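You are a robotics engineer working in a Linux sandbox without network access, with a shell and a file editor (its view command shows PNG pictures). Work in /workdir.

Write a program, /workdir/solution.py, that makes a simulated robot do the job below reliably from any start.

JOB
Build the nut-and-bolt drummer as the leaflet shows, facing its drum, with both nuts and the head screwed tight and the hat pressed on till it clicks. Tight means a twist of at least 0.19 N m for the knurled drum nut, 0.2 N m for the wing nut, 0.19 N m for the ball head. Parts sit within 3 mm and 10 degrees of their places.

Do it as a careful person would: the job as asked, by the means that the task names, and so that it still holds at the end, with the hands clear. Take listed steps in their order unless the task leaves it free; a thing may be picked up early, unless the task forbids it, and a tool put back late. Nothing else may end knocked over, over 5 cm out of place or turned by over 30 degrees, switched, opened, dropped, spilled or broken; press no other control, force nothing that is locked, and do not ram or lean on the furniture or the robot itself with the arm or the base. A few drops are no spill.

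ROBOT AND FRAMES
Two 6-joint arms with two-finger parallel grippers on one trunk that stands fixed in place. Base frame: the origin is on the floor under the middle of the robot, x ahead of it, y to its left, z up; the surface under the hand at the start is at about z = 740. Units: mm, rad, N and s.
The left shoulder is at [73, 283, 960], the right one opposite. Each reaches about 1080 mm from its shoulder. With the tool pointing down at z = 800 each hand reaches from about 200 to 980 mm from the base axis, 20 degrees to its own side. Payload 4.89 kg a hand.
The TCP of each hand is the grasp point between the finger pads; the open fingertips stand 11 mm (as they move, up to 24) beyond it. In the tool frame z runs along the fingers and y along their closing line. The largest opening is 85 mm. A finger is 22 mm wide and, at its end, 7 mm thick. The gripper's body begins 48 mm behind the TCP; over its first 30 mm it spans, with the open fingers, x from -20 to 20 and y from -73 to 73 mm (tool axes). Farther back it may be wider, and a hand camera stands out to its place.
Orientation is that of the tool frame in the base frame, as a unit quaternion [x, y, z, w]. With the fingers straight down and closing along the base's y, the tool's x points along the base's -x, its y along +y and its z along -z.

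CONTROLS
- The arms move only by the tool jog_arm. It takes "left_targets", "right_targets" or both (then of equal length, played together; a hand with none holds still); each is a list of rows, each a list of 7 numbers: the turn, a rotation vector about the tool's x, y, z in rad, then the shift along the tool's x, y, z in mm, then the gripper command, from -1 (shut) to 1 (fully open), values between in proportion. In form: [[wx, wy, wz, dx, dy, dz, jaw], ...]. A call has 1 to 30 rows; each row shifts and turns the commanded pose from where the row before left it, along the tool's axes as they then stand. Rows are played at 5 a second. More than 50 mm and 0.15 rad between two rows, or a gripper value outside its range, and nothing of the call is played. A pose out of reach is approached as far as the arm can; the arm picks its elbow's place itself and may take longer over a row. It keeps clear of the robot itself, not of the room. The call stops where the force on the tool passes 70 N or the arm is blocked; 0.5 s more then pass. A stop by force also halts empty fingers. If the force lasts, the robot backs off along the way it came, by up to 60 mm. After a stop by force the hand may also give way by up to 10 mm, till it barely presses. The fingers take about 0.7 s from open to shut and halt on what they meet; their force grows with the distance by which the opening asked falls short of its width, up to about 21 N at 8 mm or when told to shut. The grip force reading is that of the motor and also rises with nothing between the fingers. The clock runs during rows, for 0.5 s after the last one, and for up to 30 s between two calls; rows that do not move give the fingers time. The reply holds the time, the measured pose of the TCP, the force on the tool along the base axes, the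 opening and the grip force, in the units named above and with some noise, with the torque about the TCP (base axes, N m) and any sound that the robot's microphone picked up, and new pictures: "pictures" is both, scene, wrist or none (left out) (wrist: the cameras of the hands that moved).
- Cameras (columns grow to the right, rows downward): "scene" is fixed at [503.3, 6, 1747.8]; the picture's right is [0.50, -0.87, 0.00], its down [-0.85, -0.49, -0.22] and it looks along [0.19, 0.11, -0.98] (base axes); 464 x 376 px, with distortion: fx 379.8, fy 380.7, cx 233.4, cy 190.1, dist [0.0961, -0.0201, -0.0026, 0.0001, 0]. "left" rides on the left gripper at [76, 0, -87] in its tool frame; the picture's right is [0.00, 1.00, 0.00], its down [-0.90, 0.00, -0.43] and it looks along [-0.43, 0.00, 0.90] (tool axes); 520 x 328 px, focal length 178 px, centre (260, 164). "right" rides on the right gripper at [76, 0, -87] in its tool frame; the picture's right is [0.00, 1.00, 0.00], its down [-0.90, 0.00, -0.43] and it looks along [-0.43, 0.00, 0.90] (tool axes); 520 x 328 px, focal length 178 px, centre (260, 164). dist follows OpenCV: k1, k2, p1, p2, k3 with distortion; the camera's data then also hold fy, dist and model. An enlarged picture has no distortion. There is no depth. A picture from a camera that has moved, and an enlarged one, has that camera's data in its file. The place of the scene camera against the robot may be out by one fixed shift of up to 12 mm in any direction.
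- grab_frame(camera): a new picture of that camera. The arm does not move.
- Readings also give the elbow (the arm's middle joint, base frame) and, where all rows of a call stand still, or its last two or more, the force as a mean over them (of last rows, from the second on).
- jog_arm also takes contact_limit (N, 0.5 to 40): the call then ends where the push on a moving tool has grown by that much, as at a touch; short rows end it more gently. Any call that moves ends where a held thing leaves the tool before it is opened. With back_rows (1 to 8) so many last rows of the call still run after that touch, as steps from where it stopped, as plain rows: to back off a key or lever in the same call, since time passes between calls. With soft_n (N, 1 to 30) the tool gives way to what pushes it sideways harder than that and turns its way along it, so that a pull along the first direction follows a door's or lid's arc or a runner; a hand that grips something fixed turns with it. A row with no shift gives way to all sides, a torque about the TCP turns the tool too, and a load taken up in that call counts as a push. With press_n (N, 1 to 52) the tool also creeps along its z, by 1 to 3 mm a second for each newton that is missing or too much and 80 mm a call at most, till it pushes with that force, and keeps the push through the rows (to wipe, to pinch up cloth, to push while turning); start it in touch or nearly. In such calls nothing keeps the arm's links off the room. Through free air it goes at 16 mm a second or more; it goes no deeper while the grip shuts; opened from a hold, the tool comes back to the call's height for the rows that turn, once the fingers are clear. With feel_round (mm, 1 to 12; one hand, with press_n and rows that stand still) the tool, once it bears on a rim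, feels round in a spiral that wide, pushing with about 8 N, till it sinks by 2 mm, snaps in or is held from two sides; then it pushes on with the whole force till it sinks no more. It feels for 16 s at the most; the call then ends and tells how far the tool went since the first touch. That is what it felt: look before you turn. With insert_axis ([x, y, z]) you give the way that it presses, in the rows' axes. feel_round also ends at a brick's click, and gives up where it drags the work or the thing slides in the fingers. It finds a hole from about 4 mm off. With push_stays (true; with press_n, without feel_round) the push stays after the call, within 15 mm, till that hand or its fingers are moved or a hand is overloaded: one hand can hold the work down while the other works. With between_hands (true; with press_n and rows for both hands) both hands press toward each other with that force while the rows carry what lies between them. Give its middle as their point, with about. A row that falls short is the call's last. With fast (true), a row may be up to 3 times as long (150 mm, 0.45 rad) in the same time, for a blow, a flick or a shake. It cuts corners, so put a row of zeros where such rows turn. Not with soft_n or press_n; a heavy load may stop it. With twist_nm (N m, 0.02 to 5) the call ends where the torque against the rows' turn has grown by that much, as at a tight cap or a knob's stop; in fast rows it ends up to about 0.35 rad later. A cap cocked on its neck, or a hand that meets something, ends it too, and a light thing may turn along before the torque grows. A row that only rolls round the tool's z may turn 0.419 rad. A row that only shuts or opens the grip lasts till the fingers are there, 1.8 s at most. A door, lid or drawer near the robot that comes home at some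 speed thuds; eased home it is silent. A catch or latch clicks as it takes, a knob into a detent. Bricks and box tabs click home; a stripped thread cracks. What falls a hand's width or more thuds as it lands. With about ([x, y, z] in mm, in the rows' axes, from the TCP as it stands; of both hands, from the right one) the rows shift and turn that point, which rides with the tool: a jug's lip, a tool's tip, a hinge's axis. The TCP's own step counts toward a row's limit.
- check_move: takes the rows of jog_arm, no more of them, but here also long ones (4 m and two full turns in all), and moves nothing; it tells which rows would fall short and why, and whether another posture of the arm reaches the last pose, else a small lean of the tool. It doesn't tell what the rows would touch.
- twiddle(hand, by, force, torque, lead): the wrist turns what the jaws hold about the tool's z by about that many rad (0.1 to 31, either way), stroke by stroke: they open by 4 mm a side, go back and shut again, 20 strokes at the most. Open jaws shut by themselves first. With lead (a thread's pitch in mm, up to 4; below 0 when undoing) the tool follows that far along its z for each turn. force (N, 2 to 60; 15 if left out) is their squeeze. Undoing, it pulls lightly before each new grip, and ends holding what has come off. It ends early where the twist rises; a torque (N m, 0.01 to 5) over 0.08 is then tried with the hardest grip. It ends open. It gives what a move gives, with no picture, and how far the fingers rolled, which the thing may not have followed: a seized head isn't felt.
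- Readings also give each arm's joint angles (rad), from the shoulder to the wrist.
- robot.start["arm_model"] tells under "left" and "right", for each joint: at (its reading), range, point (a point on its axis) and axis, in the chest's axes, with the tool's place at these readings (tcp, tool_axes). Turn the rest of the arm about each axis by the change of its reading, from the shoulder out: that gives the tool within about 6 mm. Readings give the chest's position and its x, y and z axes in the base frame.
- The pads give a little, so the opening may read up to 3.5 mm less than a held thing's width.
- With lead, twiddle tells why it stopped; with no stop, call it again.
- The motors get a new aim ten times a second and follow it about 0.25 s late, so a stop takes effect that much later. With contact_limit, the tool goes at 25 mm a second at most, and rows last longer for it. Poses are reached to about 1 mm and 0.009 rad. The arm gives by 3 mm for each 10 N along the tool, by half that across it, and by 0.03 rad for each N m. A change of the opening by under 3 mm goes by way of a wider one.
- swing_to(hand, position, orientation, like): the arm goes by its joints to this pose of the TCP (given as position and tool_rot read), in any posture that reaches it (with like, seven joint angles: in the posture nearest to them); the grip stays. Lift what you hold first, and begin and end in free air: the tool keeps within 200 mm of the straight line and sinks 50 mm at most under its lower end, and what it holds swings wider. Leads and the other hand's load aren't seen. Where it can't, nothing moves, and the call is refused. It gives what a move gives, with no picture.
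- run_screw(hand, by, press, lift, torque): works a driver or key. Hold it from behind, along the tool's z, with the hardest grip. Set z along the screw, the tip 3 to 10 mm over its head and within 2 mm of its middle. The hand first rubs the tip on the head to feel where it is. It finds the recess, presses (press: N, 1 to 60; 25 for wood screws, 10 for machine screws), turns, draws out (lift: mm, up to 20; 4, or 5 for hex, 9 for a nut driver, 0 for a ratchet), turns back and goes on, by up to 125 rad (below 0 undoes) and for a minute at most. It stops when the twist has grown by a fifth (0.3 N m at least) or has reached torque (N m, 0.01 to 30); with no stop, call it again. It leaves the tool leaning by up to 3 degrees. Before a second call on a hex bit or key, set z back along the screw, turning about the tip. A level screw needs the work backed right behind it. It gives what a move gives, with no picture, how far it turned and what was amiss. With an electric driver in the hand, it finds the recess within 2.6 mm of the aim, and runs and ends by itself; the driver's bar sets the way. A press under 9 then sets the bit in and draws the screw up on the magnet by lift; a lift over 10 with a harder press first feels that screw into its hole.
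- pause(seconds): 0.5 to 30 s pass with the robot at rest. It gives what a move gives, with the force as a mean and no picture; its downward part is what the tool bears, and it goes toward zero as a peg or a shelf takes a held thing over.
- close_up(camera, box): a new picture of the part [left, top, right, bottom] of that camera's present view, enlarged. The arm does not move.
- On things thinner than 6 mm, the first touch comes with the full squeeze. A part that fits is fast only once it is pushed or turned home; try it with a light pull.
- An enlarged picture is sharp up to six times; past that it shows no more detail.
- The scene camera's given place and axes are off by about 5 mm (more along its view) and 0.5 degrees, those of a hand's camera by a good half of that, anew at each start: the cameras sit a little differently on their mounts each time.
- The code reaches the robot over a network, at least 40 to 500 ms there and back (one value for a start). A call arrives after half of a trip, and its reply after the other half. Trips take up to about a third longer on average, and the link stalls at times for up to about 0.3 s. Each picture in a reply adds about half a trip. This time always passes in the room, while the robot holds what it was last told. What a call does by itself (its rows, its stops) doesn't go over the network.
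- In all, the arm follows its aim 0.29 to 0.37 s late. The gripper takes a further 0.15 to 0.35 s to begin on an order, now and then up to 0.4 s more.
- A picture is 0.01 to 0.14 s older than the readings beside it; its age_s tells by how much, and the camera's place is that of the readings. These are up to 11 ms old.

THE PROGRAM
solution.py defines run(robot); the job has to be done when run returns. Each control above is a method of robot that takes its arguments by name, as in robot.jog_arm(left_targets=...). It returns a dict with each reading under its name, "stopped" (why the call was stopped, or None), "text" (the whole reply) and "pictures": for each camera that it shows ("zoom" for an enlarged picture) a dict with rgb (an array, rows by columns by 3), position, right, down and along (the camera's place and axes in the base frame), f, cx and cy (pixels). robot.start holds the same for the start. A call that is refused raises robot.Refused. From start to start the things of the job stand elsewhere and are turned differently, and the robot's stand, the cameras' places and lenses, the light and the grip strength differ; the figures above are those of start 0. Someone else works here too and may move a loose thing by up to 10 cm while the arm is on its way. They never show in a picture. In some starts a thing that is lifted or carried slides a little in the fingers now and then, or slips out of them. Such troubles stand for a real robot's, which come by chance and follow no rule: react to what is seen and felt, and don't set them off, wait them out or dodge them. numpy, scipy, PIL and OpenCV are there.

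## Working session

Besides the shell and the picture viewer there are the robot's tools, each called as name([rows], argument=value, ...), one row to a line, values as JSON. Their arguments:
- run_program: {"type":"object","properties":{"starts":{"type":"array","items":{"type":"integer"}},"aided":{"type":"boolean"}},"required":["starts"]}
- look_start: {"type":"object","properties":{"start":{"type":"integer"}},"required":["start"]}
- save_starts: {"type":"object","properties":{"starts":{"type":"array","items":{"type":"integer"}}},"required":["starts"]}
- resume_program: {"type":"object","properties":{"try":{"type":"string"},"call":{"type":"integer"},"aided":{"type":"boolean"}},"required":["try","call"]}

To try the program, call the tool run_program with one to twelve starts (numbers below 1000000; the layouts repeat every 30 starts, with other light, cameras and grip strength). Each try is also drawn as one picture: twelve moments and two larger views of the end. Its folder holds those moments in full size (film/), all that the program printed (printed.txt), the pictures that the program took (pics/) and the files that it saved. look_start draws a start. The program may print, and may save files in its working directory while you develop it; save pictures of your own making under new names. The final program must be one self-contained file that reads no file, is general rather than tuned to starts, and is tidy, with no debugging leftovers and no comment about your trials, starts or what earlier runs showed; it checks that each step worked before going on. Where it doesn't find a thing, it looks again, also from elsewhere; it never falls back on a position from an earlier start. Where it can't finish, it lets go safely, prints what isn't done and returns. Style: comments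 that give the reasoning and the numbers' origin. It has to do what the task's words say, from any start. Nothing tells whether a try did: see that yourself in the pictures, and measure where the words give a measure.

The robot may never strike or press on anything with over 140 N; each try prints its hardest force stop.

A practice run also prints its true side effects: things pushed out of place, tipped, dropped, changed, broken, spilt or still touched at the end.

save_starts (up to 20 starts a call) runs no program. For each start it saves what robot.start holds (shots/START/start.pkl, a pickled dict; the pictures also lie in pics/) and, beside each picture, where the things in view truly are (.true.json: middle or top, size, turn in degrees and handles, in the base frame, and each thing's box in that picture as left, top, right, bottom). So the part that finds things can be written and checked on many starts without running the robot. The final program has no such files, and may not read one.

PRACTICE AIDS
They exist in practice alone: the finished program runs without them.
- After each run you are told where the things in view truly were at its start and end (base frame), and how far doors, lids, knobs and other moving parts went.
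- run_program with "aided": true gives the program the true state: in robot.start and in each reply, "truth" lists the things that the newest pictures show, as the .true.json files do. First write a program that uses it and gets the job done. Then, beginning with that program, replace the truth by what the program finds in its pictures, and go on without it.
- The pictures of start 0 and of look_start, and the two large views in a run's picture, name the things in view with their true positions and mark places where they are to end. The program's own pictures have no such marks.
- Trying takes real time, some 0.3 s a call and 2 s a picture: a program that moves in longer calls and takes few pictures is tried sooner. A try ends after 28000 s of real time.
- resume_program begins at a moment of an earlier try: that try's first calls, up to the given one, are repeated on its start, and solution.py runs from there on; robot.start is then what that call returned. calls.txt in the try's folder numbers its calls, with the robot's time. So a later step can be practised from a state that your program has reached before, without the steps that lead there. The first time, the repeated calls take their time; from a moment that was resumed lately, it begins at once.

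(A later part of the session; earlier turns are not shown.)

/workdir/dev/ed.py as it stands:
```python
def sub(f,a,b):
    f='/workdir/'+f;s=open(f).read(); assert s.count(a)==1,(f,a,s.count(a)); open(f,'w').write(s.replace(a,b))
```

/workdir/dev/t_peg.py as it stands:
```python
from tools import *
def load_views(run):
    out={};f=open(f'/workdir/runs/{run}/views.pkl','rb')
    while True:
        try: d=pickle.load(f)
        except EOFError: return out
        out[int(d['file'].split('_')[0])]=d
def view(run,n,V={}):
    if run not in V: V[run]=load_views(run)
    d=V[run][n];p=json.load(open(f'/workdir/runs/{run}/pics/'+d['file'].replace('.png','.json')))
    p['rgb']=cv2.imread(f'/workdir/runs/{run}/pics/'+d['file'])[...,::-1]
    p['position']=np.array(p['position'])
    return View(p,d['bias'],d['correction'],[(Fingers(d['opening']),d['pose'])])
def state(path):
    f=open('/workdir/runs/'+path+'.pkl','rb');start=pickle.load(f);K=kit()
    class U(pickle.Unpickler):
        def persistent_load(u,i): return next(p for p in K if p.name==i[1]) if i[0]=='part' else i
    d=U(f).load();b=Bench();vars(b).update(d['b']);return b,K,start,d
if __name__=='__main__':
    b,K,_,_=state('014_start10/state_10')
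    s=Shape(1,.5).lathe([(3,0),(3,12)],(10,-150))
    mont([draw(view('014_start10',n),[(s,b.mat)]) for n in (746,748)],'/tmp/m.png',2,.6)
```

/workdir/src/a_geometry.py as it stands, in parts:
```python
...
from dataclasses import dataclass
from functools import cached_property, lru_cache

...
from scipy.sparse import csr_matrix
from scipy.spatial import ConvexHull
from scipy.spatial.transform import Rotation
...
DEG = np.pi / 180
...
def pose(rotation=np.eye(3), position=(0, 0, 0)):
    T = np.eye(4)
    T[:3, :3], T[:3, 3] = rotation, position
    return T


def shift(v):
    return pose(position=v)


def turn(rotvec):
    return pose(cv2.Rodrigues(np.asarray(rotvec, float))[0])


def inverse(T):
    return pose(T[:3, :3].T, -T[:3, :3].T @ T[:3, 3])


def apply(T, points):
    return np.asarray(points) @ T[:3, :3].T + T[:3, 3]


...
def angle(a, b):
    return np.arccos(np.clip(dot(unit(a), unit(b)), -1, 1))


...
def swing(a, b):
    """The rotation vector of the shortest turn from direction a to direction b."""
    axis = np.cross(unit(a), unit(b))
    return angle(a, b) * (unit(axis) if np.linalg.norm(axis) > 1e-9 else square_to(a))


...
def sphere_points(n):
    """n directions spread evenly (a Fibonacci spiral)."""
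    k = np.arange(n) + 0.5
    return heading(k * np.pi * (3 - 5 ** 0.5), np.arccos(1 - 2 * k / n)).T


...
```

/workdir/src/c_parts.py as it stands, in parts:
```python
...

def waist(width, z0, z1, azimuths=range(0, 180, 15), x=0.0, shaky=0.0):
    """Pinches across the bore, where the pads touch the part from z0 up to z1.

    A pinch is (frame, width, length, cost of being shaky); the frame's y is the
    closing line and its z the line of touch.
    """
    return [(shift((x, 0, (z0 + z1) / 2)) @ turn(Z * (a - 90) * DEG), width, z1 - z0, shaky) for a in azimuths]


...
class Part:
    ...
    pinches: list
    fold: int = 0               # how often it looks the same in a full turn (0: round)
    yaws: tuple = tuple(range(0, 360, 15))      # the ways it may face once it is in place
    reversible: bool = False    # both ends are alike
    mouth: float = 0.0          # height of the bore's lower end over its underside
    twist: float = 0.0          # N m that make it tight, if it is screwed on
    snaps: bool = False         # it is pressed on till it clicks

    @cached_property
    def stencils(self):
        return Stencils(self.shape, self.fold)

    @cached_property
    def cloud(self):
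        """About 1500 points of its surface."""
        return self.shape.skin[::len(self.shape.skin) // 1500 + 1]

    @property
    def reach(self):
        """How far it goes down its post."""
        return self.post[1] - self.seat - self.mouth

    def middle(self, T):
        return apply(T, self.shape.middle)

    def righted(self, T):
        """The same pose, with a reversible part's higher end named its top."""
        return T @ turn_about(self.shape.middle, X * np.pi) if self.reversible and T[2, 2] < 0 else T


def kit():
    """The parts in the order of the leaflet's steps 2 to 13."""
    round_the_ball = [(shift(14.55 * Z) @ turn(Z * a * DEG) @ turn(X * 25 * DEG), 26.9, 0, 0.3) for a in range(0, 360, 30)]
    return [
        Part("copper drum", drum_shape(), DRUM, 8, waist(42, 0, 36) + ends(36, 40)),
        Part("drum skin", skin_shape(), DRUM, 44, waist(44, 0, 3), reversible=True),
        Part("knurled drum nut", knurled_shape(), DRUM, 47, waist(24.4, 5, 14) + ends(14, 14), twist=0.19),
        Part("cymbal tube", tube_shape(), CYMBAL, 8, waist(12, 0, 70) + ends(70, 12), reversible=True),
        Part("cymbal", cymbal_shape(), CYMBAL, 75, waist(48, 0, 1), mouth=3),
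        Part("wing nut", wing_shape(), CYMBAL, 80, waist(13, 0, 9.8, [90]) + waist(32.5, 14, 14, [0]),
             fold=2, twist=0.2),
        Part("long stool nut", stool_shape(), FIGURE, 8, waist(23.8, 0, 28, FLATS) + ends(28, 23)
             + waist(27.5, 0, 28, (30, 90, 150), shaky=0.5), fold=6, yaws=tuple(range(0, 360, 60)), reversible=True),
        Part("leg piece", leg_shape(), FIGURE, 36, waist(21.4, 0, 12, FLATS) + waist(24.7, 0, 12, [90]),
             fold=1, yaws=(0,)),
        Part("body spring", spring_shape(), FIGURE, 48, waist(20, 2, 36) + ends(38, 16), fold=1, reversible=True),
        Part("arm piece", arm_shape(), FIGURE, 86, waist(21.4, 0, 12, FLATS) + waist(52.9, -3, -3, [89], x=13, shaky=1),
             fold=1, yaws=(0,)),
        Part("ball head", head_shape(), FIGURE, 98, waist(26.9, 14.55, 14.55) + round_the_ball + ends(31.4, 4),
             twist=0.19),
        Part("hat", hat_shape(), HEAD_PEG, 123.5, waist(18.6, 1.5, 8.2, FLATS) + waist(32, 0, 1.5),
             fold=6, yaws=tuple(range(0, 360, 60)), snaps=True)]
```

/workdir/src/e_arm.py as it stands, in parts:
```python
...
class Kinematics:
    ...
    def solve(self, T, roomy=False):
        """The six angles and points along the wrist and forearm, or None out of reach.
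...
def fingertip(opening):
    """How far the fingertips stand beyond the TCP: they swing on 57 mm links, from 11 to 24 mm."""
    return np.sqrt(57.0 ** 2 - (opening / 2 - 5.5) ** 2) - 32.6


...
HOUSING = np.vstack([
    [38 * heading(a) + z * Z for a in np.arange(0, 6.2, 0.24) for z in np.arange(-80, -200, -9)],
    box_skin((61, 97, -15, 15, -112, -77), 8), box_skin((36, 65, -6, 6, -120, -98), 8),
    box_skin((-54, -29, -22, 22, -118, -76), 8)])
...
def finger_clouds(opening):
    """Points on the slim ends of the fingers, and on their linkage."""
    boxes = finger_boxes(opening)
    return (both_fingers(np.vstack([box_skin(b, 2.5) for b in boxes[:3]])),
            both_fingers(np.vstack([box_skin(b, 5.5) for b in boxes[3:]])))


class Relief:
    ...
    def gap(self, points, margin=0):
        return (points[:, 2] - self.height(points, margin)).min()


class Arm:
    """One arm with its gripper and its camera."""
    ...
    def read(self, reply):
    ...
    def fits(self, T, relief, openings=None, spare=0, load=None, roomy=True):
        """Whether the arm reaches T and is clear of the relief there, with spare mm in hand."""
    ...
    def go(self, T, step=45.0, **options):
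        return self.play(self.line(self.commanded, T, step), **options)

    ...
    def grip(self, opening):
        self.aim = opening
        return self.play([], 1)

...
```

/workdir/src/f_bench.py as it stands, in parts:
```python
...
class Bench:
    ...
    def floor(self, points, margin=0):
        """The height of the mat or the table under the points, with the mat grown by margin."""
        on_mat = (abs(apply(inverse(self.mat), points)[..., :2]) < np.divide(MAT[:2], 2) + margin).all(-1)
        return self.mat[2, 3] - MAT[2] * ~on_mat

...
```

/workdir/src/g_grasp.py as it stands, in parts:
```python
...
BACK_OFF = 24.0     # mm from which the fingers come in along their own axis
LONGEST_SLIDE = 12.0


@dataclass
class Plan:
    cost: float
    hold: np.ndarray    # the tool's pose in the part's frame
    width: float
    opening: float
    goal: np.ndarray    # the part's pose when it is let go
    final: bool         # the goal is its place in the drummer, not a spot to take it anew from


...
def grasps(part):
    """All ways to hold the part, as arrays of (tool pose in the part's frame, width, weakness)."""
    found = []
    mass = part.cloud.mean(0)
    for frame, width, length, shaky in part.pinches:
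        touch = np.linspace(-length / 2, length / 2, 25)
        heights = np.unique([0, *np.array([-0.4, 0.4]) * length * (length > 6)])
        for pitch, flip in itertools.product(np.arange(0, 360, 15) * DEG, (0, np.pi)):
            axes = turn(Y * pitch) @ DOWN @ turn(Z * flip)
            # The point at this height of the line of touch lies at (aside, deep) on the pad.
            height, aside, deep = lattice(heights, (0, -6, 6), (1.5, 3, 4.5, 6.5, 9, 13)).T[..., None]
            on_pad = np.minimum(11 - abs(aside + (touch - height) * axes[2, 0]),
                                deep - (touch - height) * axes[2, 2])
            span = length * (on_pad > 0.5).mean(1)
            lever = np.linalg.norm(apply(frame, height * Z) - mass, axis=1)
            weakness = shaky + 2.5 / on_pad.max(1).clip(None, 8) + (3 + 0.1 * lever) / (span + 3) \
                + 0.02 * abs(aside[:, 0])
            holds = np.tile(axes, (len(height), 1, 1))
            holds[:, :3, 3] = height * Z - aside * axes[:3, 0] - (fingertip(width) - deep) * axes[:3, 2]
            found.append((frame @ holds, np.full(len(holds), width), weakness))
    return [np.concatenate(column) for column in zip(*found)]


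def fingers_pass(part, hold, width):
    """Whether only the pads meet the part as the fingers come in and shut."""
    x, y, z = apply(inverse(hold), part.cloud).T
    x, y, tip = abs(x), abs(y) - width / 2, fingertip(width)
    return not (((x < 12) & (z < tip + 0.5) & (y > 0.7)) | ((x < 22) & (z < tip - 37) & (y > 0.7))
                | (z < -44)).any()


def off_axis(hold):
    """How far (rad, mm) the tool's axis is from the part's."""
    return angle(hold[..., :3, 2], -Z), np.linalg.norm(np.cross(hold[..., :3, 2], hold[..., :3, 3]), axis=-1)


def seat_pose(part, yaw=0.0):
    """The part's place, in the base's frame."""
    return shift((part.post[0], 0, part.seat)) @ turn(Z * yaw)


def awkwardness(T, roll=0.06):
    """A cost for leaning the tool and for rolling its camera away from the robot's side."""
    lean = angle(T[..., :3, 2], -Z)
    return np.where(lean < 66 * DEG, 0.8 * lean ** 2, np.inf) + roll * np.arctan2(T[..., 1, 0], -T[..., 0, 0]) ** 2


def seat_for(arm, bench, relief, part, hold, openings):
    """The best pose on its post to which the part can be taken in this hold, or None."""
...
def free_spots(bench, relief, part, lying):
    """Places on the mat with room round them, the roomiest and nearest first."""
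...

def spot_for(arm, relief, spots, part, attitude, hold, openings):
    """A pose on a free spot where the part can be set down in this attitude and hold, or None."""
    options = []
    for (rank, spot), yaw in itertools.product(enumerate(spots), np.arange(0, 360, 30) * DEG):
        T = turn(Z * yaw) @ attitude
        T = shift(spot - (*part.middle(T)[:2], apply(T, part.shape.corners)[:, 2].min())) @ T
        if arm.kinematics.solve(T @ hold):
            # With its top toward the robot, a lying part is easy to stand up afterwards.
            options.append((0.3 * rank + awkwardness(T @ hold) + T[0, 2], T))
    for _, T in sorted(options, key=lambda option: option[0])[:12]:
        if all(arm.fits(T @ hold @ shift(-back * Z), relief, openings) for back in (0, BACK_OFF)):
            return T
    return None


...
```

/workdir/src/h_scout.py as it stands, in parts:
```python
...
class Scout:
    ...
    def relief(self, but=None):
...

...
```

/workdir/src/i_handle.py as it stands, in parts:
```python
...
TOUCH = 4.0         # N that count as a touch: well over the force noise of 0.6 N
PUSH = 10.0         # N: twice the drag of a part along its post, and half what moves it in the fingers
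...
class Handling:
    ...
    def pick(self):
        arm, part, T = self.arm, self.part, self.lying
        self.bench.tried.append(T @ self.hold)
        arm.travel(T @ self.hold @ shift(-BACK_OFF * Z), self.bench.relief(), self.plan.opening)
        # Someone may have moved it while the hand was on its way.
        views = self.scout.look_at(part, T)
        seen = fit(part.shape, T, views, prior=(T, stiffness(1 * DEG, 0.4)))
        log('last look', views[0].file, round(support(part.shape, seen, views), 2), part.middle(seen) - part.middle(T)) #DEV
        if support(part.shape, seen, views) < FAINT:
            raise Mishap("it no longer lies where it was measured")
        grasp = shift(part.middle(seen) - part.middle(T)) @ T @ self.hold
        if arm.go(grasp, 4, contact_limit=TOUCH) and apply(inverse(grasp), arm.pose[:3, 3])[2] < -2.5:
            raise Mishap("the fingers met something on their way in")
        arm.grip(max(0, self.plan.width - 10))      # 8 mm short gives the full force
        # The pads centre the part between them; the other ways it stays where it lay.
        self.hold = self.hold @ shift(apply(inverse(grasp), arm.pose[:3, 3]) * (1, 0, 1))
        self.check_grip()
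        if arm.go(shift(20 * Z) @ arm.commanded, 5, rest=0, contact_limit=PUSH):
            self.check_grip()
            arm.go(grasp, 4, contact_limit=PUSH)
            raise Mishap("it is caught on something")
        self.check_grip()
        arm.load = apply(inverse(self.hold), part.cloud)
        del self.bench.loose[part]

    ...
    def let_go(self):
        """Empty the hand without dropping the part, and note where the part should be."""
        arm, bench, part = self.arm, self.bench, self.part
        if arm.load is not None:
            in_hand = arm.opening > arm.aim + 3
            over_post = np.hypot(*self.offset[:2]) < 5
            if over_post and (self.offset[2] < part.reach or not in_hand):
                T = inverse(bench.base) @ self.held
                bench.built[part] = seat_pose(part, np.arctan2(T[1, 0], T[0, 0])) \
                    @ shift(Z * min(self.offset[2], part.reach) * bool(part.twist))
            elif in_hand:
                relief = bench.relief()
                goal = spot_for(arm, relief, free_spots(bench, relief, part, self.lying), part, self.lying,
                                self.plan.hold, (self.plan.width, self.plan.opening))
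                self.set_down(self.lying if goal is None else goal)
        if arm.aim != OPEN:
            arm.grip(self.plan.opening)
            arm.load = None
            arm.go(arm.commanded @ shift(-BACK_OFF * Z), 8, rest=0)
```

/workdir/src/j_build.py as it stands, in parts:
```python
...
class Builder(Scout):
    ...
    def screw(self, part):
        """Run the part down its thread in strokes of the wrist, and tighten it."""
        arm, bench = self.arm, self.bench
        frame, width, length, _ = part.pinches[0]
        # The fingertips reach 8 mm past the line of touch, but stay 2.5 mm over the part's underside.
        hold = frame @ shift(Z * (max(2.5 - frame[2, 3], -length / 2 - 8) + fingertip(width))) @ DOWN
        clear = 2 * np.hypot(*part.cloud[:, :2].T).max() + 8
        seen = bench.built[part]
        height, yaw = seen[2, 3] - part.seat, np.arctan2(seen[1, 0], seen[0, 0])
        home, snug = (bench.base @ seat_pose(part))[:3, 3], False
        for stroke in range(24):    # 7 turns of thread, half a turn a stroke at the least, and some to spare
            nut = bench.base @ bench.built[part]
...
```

View /tmp/m.png

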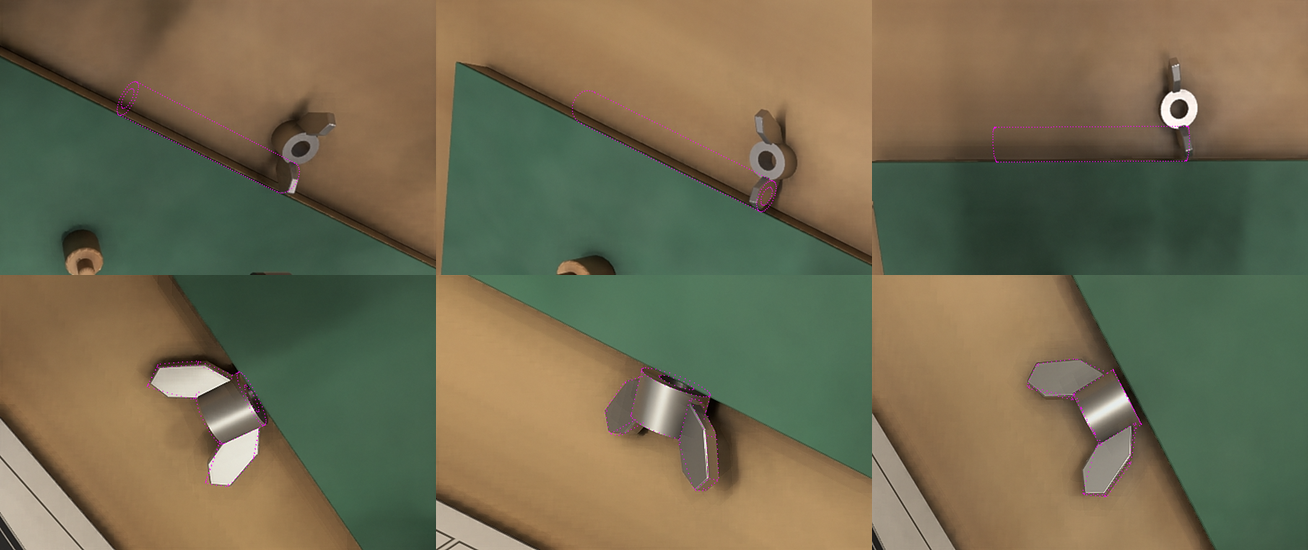

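```bash
cd /workdir/dev; grep named ../runs/015_start12/log.txt | tail -5; cat > t.py <<'E'
from t_peg import *
b,K,start,d=state('015_start0/state_end');p=K[5];T=b.loose[p];print(T,b.mat[:3,3]);print(apply(T,[(16.25,0,14),(-16.25,0,14),(0,0,0),(0,0,10)]))
class R: pass
R.start=start;arms=[Arm(R,x) for x in('left','right')];relief=b.relief(but=p)
holds,widths,weak=grasps(p);picks=T@holds
from collections import Counter
c=Counter();rows=[]
for k in np.where(awkwardness(picks)<9)[0]:
    if not np.isfinite(weak[k]): continue
    o=widths[k]+5;tips,link=finger_clouds(round(o))
    rows.append((widths[k],angle(picks[k][:3,2],-Z)/DEG,weak[k],fingers_pass(p,holds[k],widths[k]),relief.gap(apply(picks[k],tips),1),relief.gap(apply(picks[k],link),3),relief.gap(apply(picks[k],HOUSING),6),*[a.kinematics.solve(picks[k],True) is not None for a in arms]))
rows=np.array(rows);print(rows[np.argsort(-rows[:,4])][:14])
E
python3 t.py
```

```text
  285   named body spring 0.36 [627.29 212.79 768.97] 0
  431   named wing nut 0.53 [ 550.24 -104.65  749.25] 1
  431   named knurled drum nut 0.46 [476.48 211.53 746.59] 2
  431   named cymbal 0.46 [ 559.51 -121.32  767.15] 110
  431   named cymbal tube 0.36 [ 561.96 -136.26  749.02] 89
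[[  0.01   0.     1.   864.09]
 [  0.96  -0.28  -0.     4.18]
 [  0.28   0.96  -0.01 745.75]
 [  0.     0.     0.     1.  ]] [739.83  78.88 750.64]
[[878.18  19.71 750.28]
 [878.   -11.46 741.06]
 [864.09   4.18 745.75]
 [874.09   4.14 745.69]]
[[ 32.5   16.49   2.91   1.    -2.42  20.33 -24.19   0.     1.  ]
 [ 32.5   16.49   2.91   1.    -2.42  20.33  48.3    0.     1.  ]
 [ 32.5   16.49   3.03   1.    -2.46  21.99  37.35   0.     1.  ]
 [ 32.5   16.49   3.03   1.    -2.46  21.99 -34.23   0.     1.  ]
 [ 32.5   21.91   3.03   1.    -3.54  17.02  38.29   1.     1.  ]
 [ 32.5   21.91   3.03   1.    -3.54  17.02  60.45   1.     1.  ]
 [ 32.5   16.49   2.07   1.    -3.86  18.89 -25.63   0.     1.  ]
 [ 32.5   16.49   2.07   1.    -3.86  18.89  46.86   0.     1.  ]
 [ 32.5   16.49   2.19   1.    -3.89  20.55  35.91   0.     1.  ]
 [ 32.5   16.49   2.19   1.    -3.89  20.55 -35.67   0.     1.  ]
 [ 32.5   33.55   3.03   1.    -4.61  10.49  47.59   1.     1.  ]
 [ 32.5   33.55   3.03   1.    -4.61  10.49  30.02   1.     1.  ]
 [ 32.5   21.91   2.19   1.    -4.93  15.63  59.06   1.     1.  ]
 [ 32.5   21.91   2.19   1.    -4.93  15.63  35.69   1.     1.  ]]
```

```bash
cd /workdir && cat > /tmp/e.py <<'E'
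import sys;sys.path.insert(0,'/workdir/dev')
from ed import sub
s=open('/workdir/src/g_grasp.py').read()
i=s.index('def spot_for(')
s=s[:i]+'''def spot_for(arm, relief, spots, part, up, hold, openings):
    """A pose on a free spot where the part can be set down this way up and in this hold, or None."""
    options = []
    for (rank, spot), yaw in itertools.product(enumerate(spots), np.arange(0, 360, 30) * DEG):
        T = turn(Z * yaw) @ turn(swing(up, Z))
        T = shift(spot - (*part.middle(T)[:2], (part.shape.corners @ up).min())) @ T
        if arm.kinematics.solve(T @ hold):
            # With its top toward the robot, a lying part is easy to stand up afterwards.
            options.append((0.3 * rank + awkwardness(T @ hold) + T[0, 2], T))
    for _, T in sorted(options, key=lambda option: option[0])[:16]:
        if all(arm.fits(shift(SCRAPE * Z) @ T @ hold @ shift(-back * Z), relief, openings) for back in (0, BACK_OFF)):
            return T
    return None


@lru_cache(maxsize=None)
def landings(part):
    """Ways up in which the part may be let go on the mat, and a cost for how it then comes to rest."""
    ups = np.vstack([Z, -Z, sphere_points(4000)])       # 3 degrees apart
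    tree = KDTree(ups)
    near = tree.query(ups, 20)[1]
    # It keeps tipping the way that lowers its centre of mass most.
    height = ((part.shape.centroid - part.shape.corners) @ ups.T).max(0)
    rest = near[np.arange(len(ups)), height[near].argmin(1)]
    for _ in range(7):
        rest = rest[rest]
    tilt = np.arccos(abs(ups[rest, 2]) if part.reversible else ups[rest, 2])
    cost = 2.5 * (tilt - tilt.min())[near].max(1) + 1.2 * angle(ups, ups[rest])
    some = tree.query(np.vstack([Z, -Z, sphere_points(700)]))[1]
    return ups[some], cost[some]


def finger_corners(holds, openings):
    """The four outer corners of the fingertips, for arrays of tool poses and of openings for each."""
    for x, side in itertools.product((-11, 11), (-1, 1)):
        yield (np.stack(np.broadcast_arrays(x, side * (openings / 2 + 7.5), fingertip(openings), 1), -1)
               @ holds.mT)[..., :3]


def mounting_costs(part, holds):
    """For each hold, the cost of putting the part on its post with it."""
    costs = awkwardness(holds, roll=0)
    if part.twist or part.snaps:    # these need the tool's axis on the post's
        aside = np.linalg.norm(np.cross(holds[:, :3, 2], holds[:, :3, 3]), axis=1)
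        costs[(angle(holds[:, :3, 2], -Z) > DEG) | (aside > 1)] = np.inf
    # The post's tip must stay out of the palm.
    x, _, z = ((Z * (part.reach - LONGEST_SLIDE) - holds[:, None, :3, 3]) @ holds[:, :3, :3])[:, 0].T
    return np.where((abs(x) < 30) & (z < -45), np.inf, costs)


def landing_costs(part, holds, widths):
    """For each hold, the least cost of setting the part down with it, and the way up for that."""
    ups, costs = landings(part)
    lean = np.arccos(np.clip(-holds[:, :3, 2] @ ups.T, -1, 1))
    gap = reduce(np.minimum, (corner[:, 0] @ ups.T for corner in finger_corners(holds, widths[:, None] + 3))) \\
        - (part.shape.corners @ ups.T).min(0)
    costs = np.where((lean < STEEPEST) & (gap > 1 - SCRAPE), costs + 0.8 * lean ** 2 + 0.5 * (gap < 1), np.inf)
    return costs.min(1), ups[costs.argmin(1)]


def plan_grasp(arm, bench, part):
    """The best way for this arm to take the part toward its place, or None.

    If no hold serves for both ends, the part is set down on the mat as nearly
    upright as can be, to be taken anew from there.
    """
    relief = bench.relief(but=part)
    lying = bench.loose[part]
    # The part's height is off by up to 2 mm against the relief's, but it is known to rest on it.
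    corners = apply(lying, part.shape.corners)
    lying = shift(-Z * np.clip((corners[:, 2] - bench.floor(corners, -2)).min(), -2, 2)) @ lying
    holds, widths, weakness = grasps(part)
    picks = lying @ holds
    # Each hold comes with choices, at a cost: the gap a side, the spare room, and whether it scrapes.
    gaps, spares, scrapes, penalties = np.array([(5, 1, 0, 0), (3, 1, 0, 0.3), (2.5, 0, 0, 0.8), (2.5, 0, SCRAPE, 1.8)]).T
    costs = (weakness + awkwardness(picks))[:, None] + penalties
    for T in bench.tried:       # what has failed on this spot is likely to fail again
        costs[(np.linalg.norm((picks - T)[:, :3, 3], axis=1) < 12) & (abs(picks[:, :3, 1] @ T[:3, 1]) > 0.9)] += 0.5
    for corner in finger_corners(picks, widths[:, None] + 2 * gaps):    # a quick first test
        costs[corner[..., 2] + scrapes < relief.height(corner, 1) + 0.5 + spares] = np.inf
    some = np.isfinite(costs).any(1)
    holds, widths, picks, costs = holds[some], widths[some], picks[some], costs[some]

    landing, ups = landing_costs(part, holds, widths)
    total = costs + np.array([mounting_costs(part, holds), 3 + landing])[..., None]
    spots = free_spots(bench, relief, part, lying)
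    failures = [0, 0]
    for aside, k, choice in zip(*np.unravel_index(np.argsort(total, None)[:12000], total.shape)):
        if total[aside, k, choice] == np.inf or failures[aside] > 200:
            continue
        openings, pick = (widths[k], widths[k] + 2 * gaps[choice]), shift(scrapes[choice] * Z) @ picks[k]
        way = [pick @ shift(-BACK_OFF * Z * t) for t in (0, 0.33, 0.67, 1)] + [shift(40 * Z) @ pick]
        if fingers_pass(part, holds[k], widths[k]) and all(arm.fits(T, relief, openings, int(spares[choice])) for T in way):
            goal = spot_for(arm, relief, spots, part, ups[k], holds[k], openings) if aside \\
                else seat_for(arm, bench, relief, part, holds[k], openings)
            if goal is not None:
                return Plan(total[aside, k, choice], holds[k], *openings, scrapes[choice] > 0, goal, not aside)
            failures[aside] += 1
    return None
'''
i=s.index('def off_axis');j=s.index('def seat_pose');s=s[:i]+s[j:]
open('/workdir/src/g_grasp.py','w').write(s)
g='src/g_grasp.py'
sub(g,"LONGEST_SLIDE = 12.0\n","""LONGEST_SLIDE = 12.0
SCRAPE = 2.0        # mm by which a grasp may call for fingertips under the floor; they then close along it
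STEEPEST = 66 * DEG     # leaning more, the hand's housing meets the table
""")
sub(g,"lean < 66 * DEG","lean < STEEPEST")
sub(g,"    opening: float\n","    opening: float\n    scrapes: bool       # the part is so low that the fingertips must touch the floor\n")
sub(g,"    mass = part.cloud.mean(0)\n","")
sub(g,"- mass,","- part.shape.centroid,")
sub('src/a_geometry.py',"cached_property, lru_cache","cached_property, lru_cache, reduce")
sub('src/a_geometry.py',"import ConvexHull","import ConvexHull, KDTree")
sub('src/b_shape.py','''    @cached_property
    def radius(self):''','''    @cached_property
    def centroid(self):
        low, depth = self.grid
        return low + self.voxel * np.argwhere(depth > 0).mean(0)

    @cached_property
    def radius(self):''')
sub('src/c_parts.py',"waist(32.5, 14, 14, [0]),\n             fold=2","waist(32.5, 14, 14, [0])\n             + wing_tips, fold=2")
sub('src/c_parts.py','''    return [
        Part("copper''','''    # Lying, the wing nut leans by 16 degrees onto one wing, whose tip the pads must reach.
    wing_tips = [(turn(Z * (16 * side - 90) * DEG) @ shift((low, 0, 14)), 32, 0, 0.5)
                 for side in (1, -1) for low in (4.5, -4.5)]
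    return [
        Part("copper''')
sub('src/c_parts.py','''with a reversible part's higher end named its top."""''','''with a reversible part's higher or nearer end named its top."""''')
sub('src/c_parts.py',"T[2, 2] < 0 else T","T[2, 2] < 0.3 * T[0, 2] else T")
h='src/i_handle.py'
sub(h,'''        arm.grip(max(0, self.plan''','''        if self.plan.scrapes:
            arm.go(shift(-2.5 * Z) @ grasp, 0.6, contact_limit=TOUCH)
        arm.grip(max(0, self.plan''')
sub(h,'''        if arm.go(grasp, 4, contact_limit=TOUCH) and apply(inverse(grasp), arm.pose[:3, 3])[2] < -2.5:''','''        above = shift(SCRAPE * self.plan.scrapes * Z) @ grasp
        if arm.go(above, 4, contact_limit=TOUCH) and apply(inverse(above), arm.pose[:3, 3])[2] < -2.5:''')
sub(h,"            arm.go(grasp, 4, contact_limit=PUSH)","            arm.go(above, 4, contact_limit=PUSH)")
sub(h,"part, self.lying), part, self.lying,","part, self.lying), part, self.lying[2, :3],")
E
python3 /tmp/e.py; grep -n "def grasps" -A26 src/g_grasp.py | head -5
```

```text
25:def grasps(part):
26-    """All ways to hold the part, as arrays of (tool pose in the part's frame, width, weakness)."""
27-    found = []
28-    for frame, width, length, shaky in part.pinches:
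29-        touch = np.linspace(-length / 2, length / 2, 25)
```

```bash
cd /workdir && cat > /tmp/e.py <<'E'
import sys;sys.path.insert(0,'/workdir/dev')
from ed import sub
c='src/c_parts.py';g='src/g_grasp.py'
s=open('/workdir/'+c).read();i=s.index('def waist(');j=s.index('FLATS =')
s=s[:i]+'''class Pinch(NamedTuple):
    """A place where the pads can meet a part."""

    frame: np.ndarray   # its y is the closing line, and the pads touch along its z
    width: float
    length: float       # of the line of touch
    shaky: float = 0.0  # a cost, where the part could twist out
    skew: float = 0.0   # how far each pad's line of touch lies to one side of the closing line


def waist(width, z0, z1, azimuths=range(0, 180, 15), x=0.0, **flaws):
    """Pinches across the bore, where the pads touch the part from z0 up to z1."""
    return [Pinch(shift((x, 0, (z0 + z1) / 2)) @ turn(Z * (a - 90) * DEG), width, z1 - z0, **flaws) for a in azimuths]


def ends(height, diameter):
    """The pinch along the bore, for a part that lies too close beside something."""
    return [Pinch(shift(Z * height / 2) @ turn(X * np.pi / 2), height, diameter, 0.5)]


'''+s[j:];open('/workdir/'+c,'w').write(s)
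sub(c,'''    wing_tips = [(turn(Z * (16 * side - 90) * DEG) @ shift((low, 0, 14)), 32, 0, 0.5)
                 for side in (1, -1) for low in (4.5, -4.5)]
''','''    wing_tips = waist(32.5, 14, 14, [0]) + waist(32, 14, 14, [-16, 16], shaky=0.5, skew=4.5)
''')
sub(c,"waist(32.5, 14, 14, [0])\n             + wing_tips, fold=2","wing_tips + ends(17, 13),\n             fold=2")
sub(c,"round_the_ball = [(shift(14.55 * Z) @ turn(Z * a * DEG) @ turn(X * 25 * DEG), 26.9, 0, 0.3) for a","round_the_ball = [Pinch(shift(14.55 * Z) @ turn(Z * a * DEG) @ turn(X * 25 * DEG), 26.9, 0, 0.3)\n                      for a")
sub(g,"length, shaky in part","length, shaky, skew in part")
sub(g,"np.minimum(11 - abs(aside + (touch - height) * axes[2, 0]),","np.minimum(11 - skew * abs(axes[0, 0]) - abs(aside + (touch - height) * axes[2, 0]),")
sub(g,"- (fingertip(width) - deep) * axes[:3, 2]","\\\n                - (fingertip(width) - deep - skew * abs(axes[0, 2])) * axes[:3, 2]")
sub('src/j_build.py',"frame, width, length, _ =","frame, width, length, *_ =")
E
python3 /tmp/e.py; cd dev; cat > t_rest.py <<'E'
from t_peg import *
b,K,start,d=state('015_start0/state_end')
class R: pass
R.start=start;arm=Arm(R,'left')
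U=np.vstack([Z,-Z,sphere_points(20000)]);tree=KDTree(U);near=tree.query(U,40)[1]
def rests(p):
    h=np.concatenate([((p.shape.centroid-p.shape.corners)@u.T).max(0) for u in np.array_split(U,20)]);r=near[np.arange(len(U)),h[near].argmin(1)]
    for _ in range(8): r=r[r]
    return r
def put(p,T,xy):
    c=apply(T,p.shape.corners);T=shift([*(xy-p.middle(T)[:2]),0])@T
    return p.righted(shift(Z*(b.floor(p.middle(T))-c[:,2].min()))@T)
rng=np.random.default_rng(int(sys.argv[1]));b.built={}
for p in K:
    r=rests(p);tl=np.arccos(abs(U[r,2]) if p.reversible else U[r,2])/DEG;bins=np.round(tl/12)
    for bn in np.unique(bins):
        m=bins==bn
        if m.mean()<.015 or (bn==0 and 'skin' not in p.name and p.name!='cymbal') or (sys.argv[2:] and not any(x in p.name for x in sys.argv[2:])): continue
        T=put(p,turn(Z*rng.uniform(0,6.3))@turn(swing(U[rng.choice(r[m])],Z)),np.array([[560,200],[790,270]][rng.integers(2)]));o='%-10s %2.0f%%'%(p.name[:10],m.mean()*100)
        for k in range(5):
            b.loose={p:T};t=time.time();pl=plan_grasp(arm,b,p);o+=' | %3.0f:'%(angle(T[:3,2],Z)/DEG)+('%.0fs'%(time.time()-t) if time.time()-t>3 else '')
            if pl is None: o+=' NONE';break
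            o+=' c%.1f w%.0f%s l%.0f/%.0f'%(pl.cost,pl.width,'S'*int(pl.scrapes),angle((T@pl.hold)[:3,2],-Z)/DEG,angle((pl.goal@pl.hold)[:3,2],-Z)/DEG)
            if pl.final: break
            o+=' >%.0f'%(angle(pl.goal[:3,2],Z)/DEG)
            up=U[r[tree.query(pl.goal[2,:3])[1]]];T=put(p,turn(swing(pl.goal[:3,:3]@up,Z))@pl.goal,p.middle(pl.goal)[:2])
        else: o+=' LOOP'
        print(o,flush=True)
    b.built[p]=seat_pose(p)
E
python3 t_rest.py 0
```

```text
Traceback (most recent call last):
  File "/workdir/dev/t_rest.py", line 1, in <module>
    from t_peg import *
  File "/workdir/dev/t_peg.py", line 1, in <module>
    from tools import *
  File "/workdir/dev/tools.py", line 6, in <module>
    for _f in sorted(glob.glob('/workdir/src/*.py')): exec(compile(open(_f).read(),_f,'exec'))
                                                      ~~~~^^^^^^^^^^^^^^^^^^^^^^^^^^^^^^^^^^^^
  File "/workdir/src/c_parts.py", line 126, in <module>
    class Pinch(NamedTuple):
                ^^^^^^^^^^
NameError: name 'NamedTuple' is not defined
```

```bash
cd /workdir && sed -i 's/^from functools import.*/&\nfrom typing import NamedTuple/' src/a_geometry.py && cd dev && python3 t_rest.py 0
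```

```text
copper dru 41% |  90: c1.5 w42 l46/45
copper dru 21% |  90: c1.6 w42 l45/45
copper dru 13% | 180: c8.4 w42 l45/38 >97 |  90: c1.6 w42 l45/45
drum skin  94% |   0: c2.9 w44S l0/0
drum skin   6% |  90: c2.5 w44 l61/30
knurled dr 22% |  44: c1.2 w24 l44/0
knurled dr 23% |  90: c4.7 w24 l30/30 >30 |   0: c0.6 w24 l0/0
knurled dr 12% |  90: c4.7 w24 l30/32 >28 |   0: c0.6 w24 l0/0
knurled dr 29% | 180: c9.2 w24 l60/24 >97 |  90: c4.8 w24 l45/26 >19 |   0: c0.6 w24 l0/0
cymbal tub 99% |  90: c2.8 w12 l30/60
cymbal     48% |   0: c3.8 w48S l0/0
cymbal     52% | 180: c9.4 w48S l45/55 >80 |   0: c3.8 w48S l0/0
wing nut   12% |  90: c6.8 w17 l26/44 >88 |   0: c1.6 w32 l0/0
wing nut   47% |  90: c6.7 w32 l1/56 >34 |   0: c0.8 w13 l0/0
wing nut   18% | 122: c10.1 w32S l32/56 >34 |   0: c0.8 w13 l0/0
wing nut    2% | 180: c6.5 w13 l45/47 >88 |   0: c0.6 w13 l0/0
long stool 74% |  90: c2.3 w28 l30/60
leg piece  26% |  32: c0.7 w25 l17/15
leg piece  35% |  91: NONE
leg piece  38% | 174: c6.4 w25 l21/55 >110 |  32: c0.7 w25 l17/15
body sprin  9% |   9: c0.4 w20 l9/0
body sprin 90% |  90: c1.8 w20 l30/60
arm piece  35% |  24: c1.3 w21 l24/0
arm piece   7% |  89: c3.6 w53 l44/45
arm piece   5% |  90: c7.7 w21S l22/37 >40 |  24: c1.3 w21 l24/0
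arm piece   4% | 111: NONE
arm piece  36% | 147: c10.8 w53 l48/55 >110 |  89: c3.5 w53 l44/45
arm piece  13% | 180: c8.6 w53 l45/61 >75 |  24: c1.1 w21 l24/0
ball head  34% |  59: c5.1 w27 l14/45 >0 |   0: c1.3 w27 l0/0
ball head   6% |  77: c5.3 w27 l32/45 >0 |   0: c1.3 w27 l0/0
ball head   9% |  89: c5.5 w27 l29/45 >15 |   0: c1.3 w27 l0/0
ball head  11% |  90: c5.5 w27 l30/49 >12 |   0: c1.3 w27 l0/0
ball head  11% | 114: c7.5 w27 l24/33 >57 |  61: c3.7 w27 l61/0
ball head  12% | 124: c7.7 w27 l34/29 >61 |  58: c2.9 w27 l58/0
ball head  11% | 130: c7.7 w27 l25/38 >67 |  61: c3.7 w27 l61/0
hat        10% | 128: c6.2 w32 l23/44 >61 |   0: c0.9 w19 l0/0
hat        27% | 169: c8.9 w32S l53/54 >66 |   0: c0.9 w19 l0/0
hat        27% | 180: c7.6 w32 l60/54 >66 |   0: c0.9 w19 l0/0
```

```bash
cd /workdir && wc -l src/*.py && cat build.sh
```

```text
    89 src/a_geometry.py
   226 src/b_shape.py
   209 src/c_parts.py
   207 src/d_vision.py
   117 src/d_z_search.py
   359 src/e_arm.py
   136 src/f_bench.py
   192 src/g_grasp.py
   216 src/h_scout.py
   222 src/i_handle.py
   149 src/j_build.py
  2122 total
#!/bin/bash
# usage: build.sh [extra dev files]; no args = final program (lines ending in #DEV are dropped)
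cd /workdir; if [ $# -gt 0 ]; then echo 'import os; os.environ["OPENBLAS_NUM_THREADS"]="1"' > solution.py; cat src/*.py "$@" >> solution.py; else cat src/*.py | grep -v '#DEV$' > solution.py; fi
python3 -m py_compile solution.py; date
```

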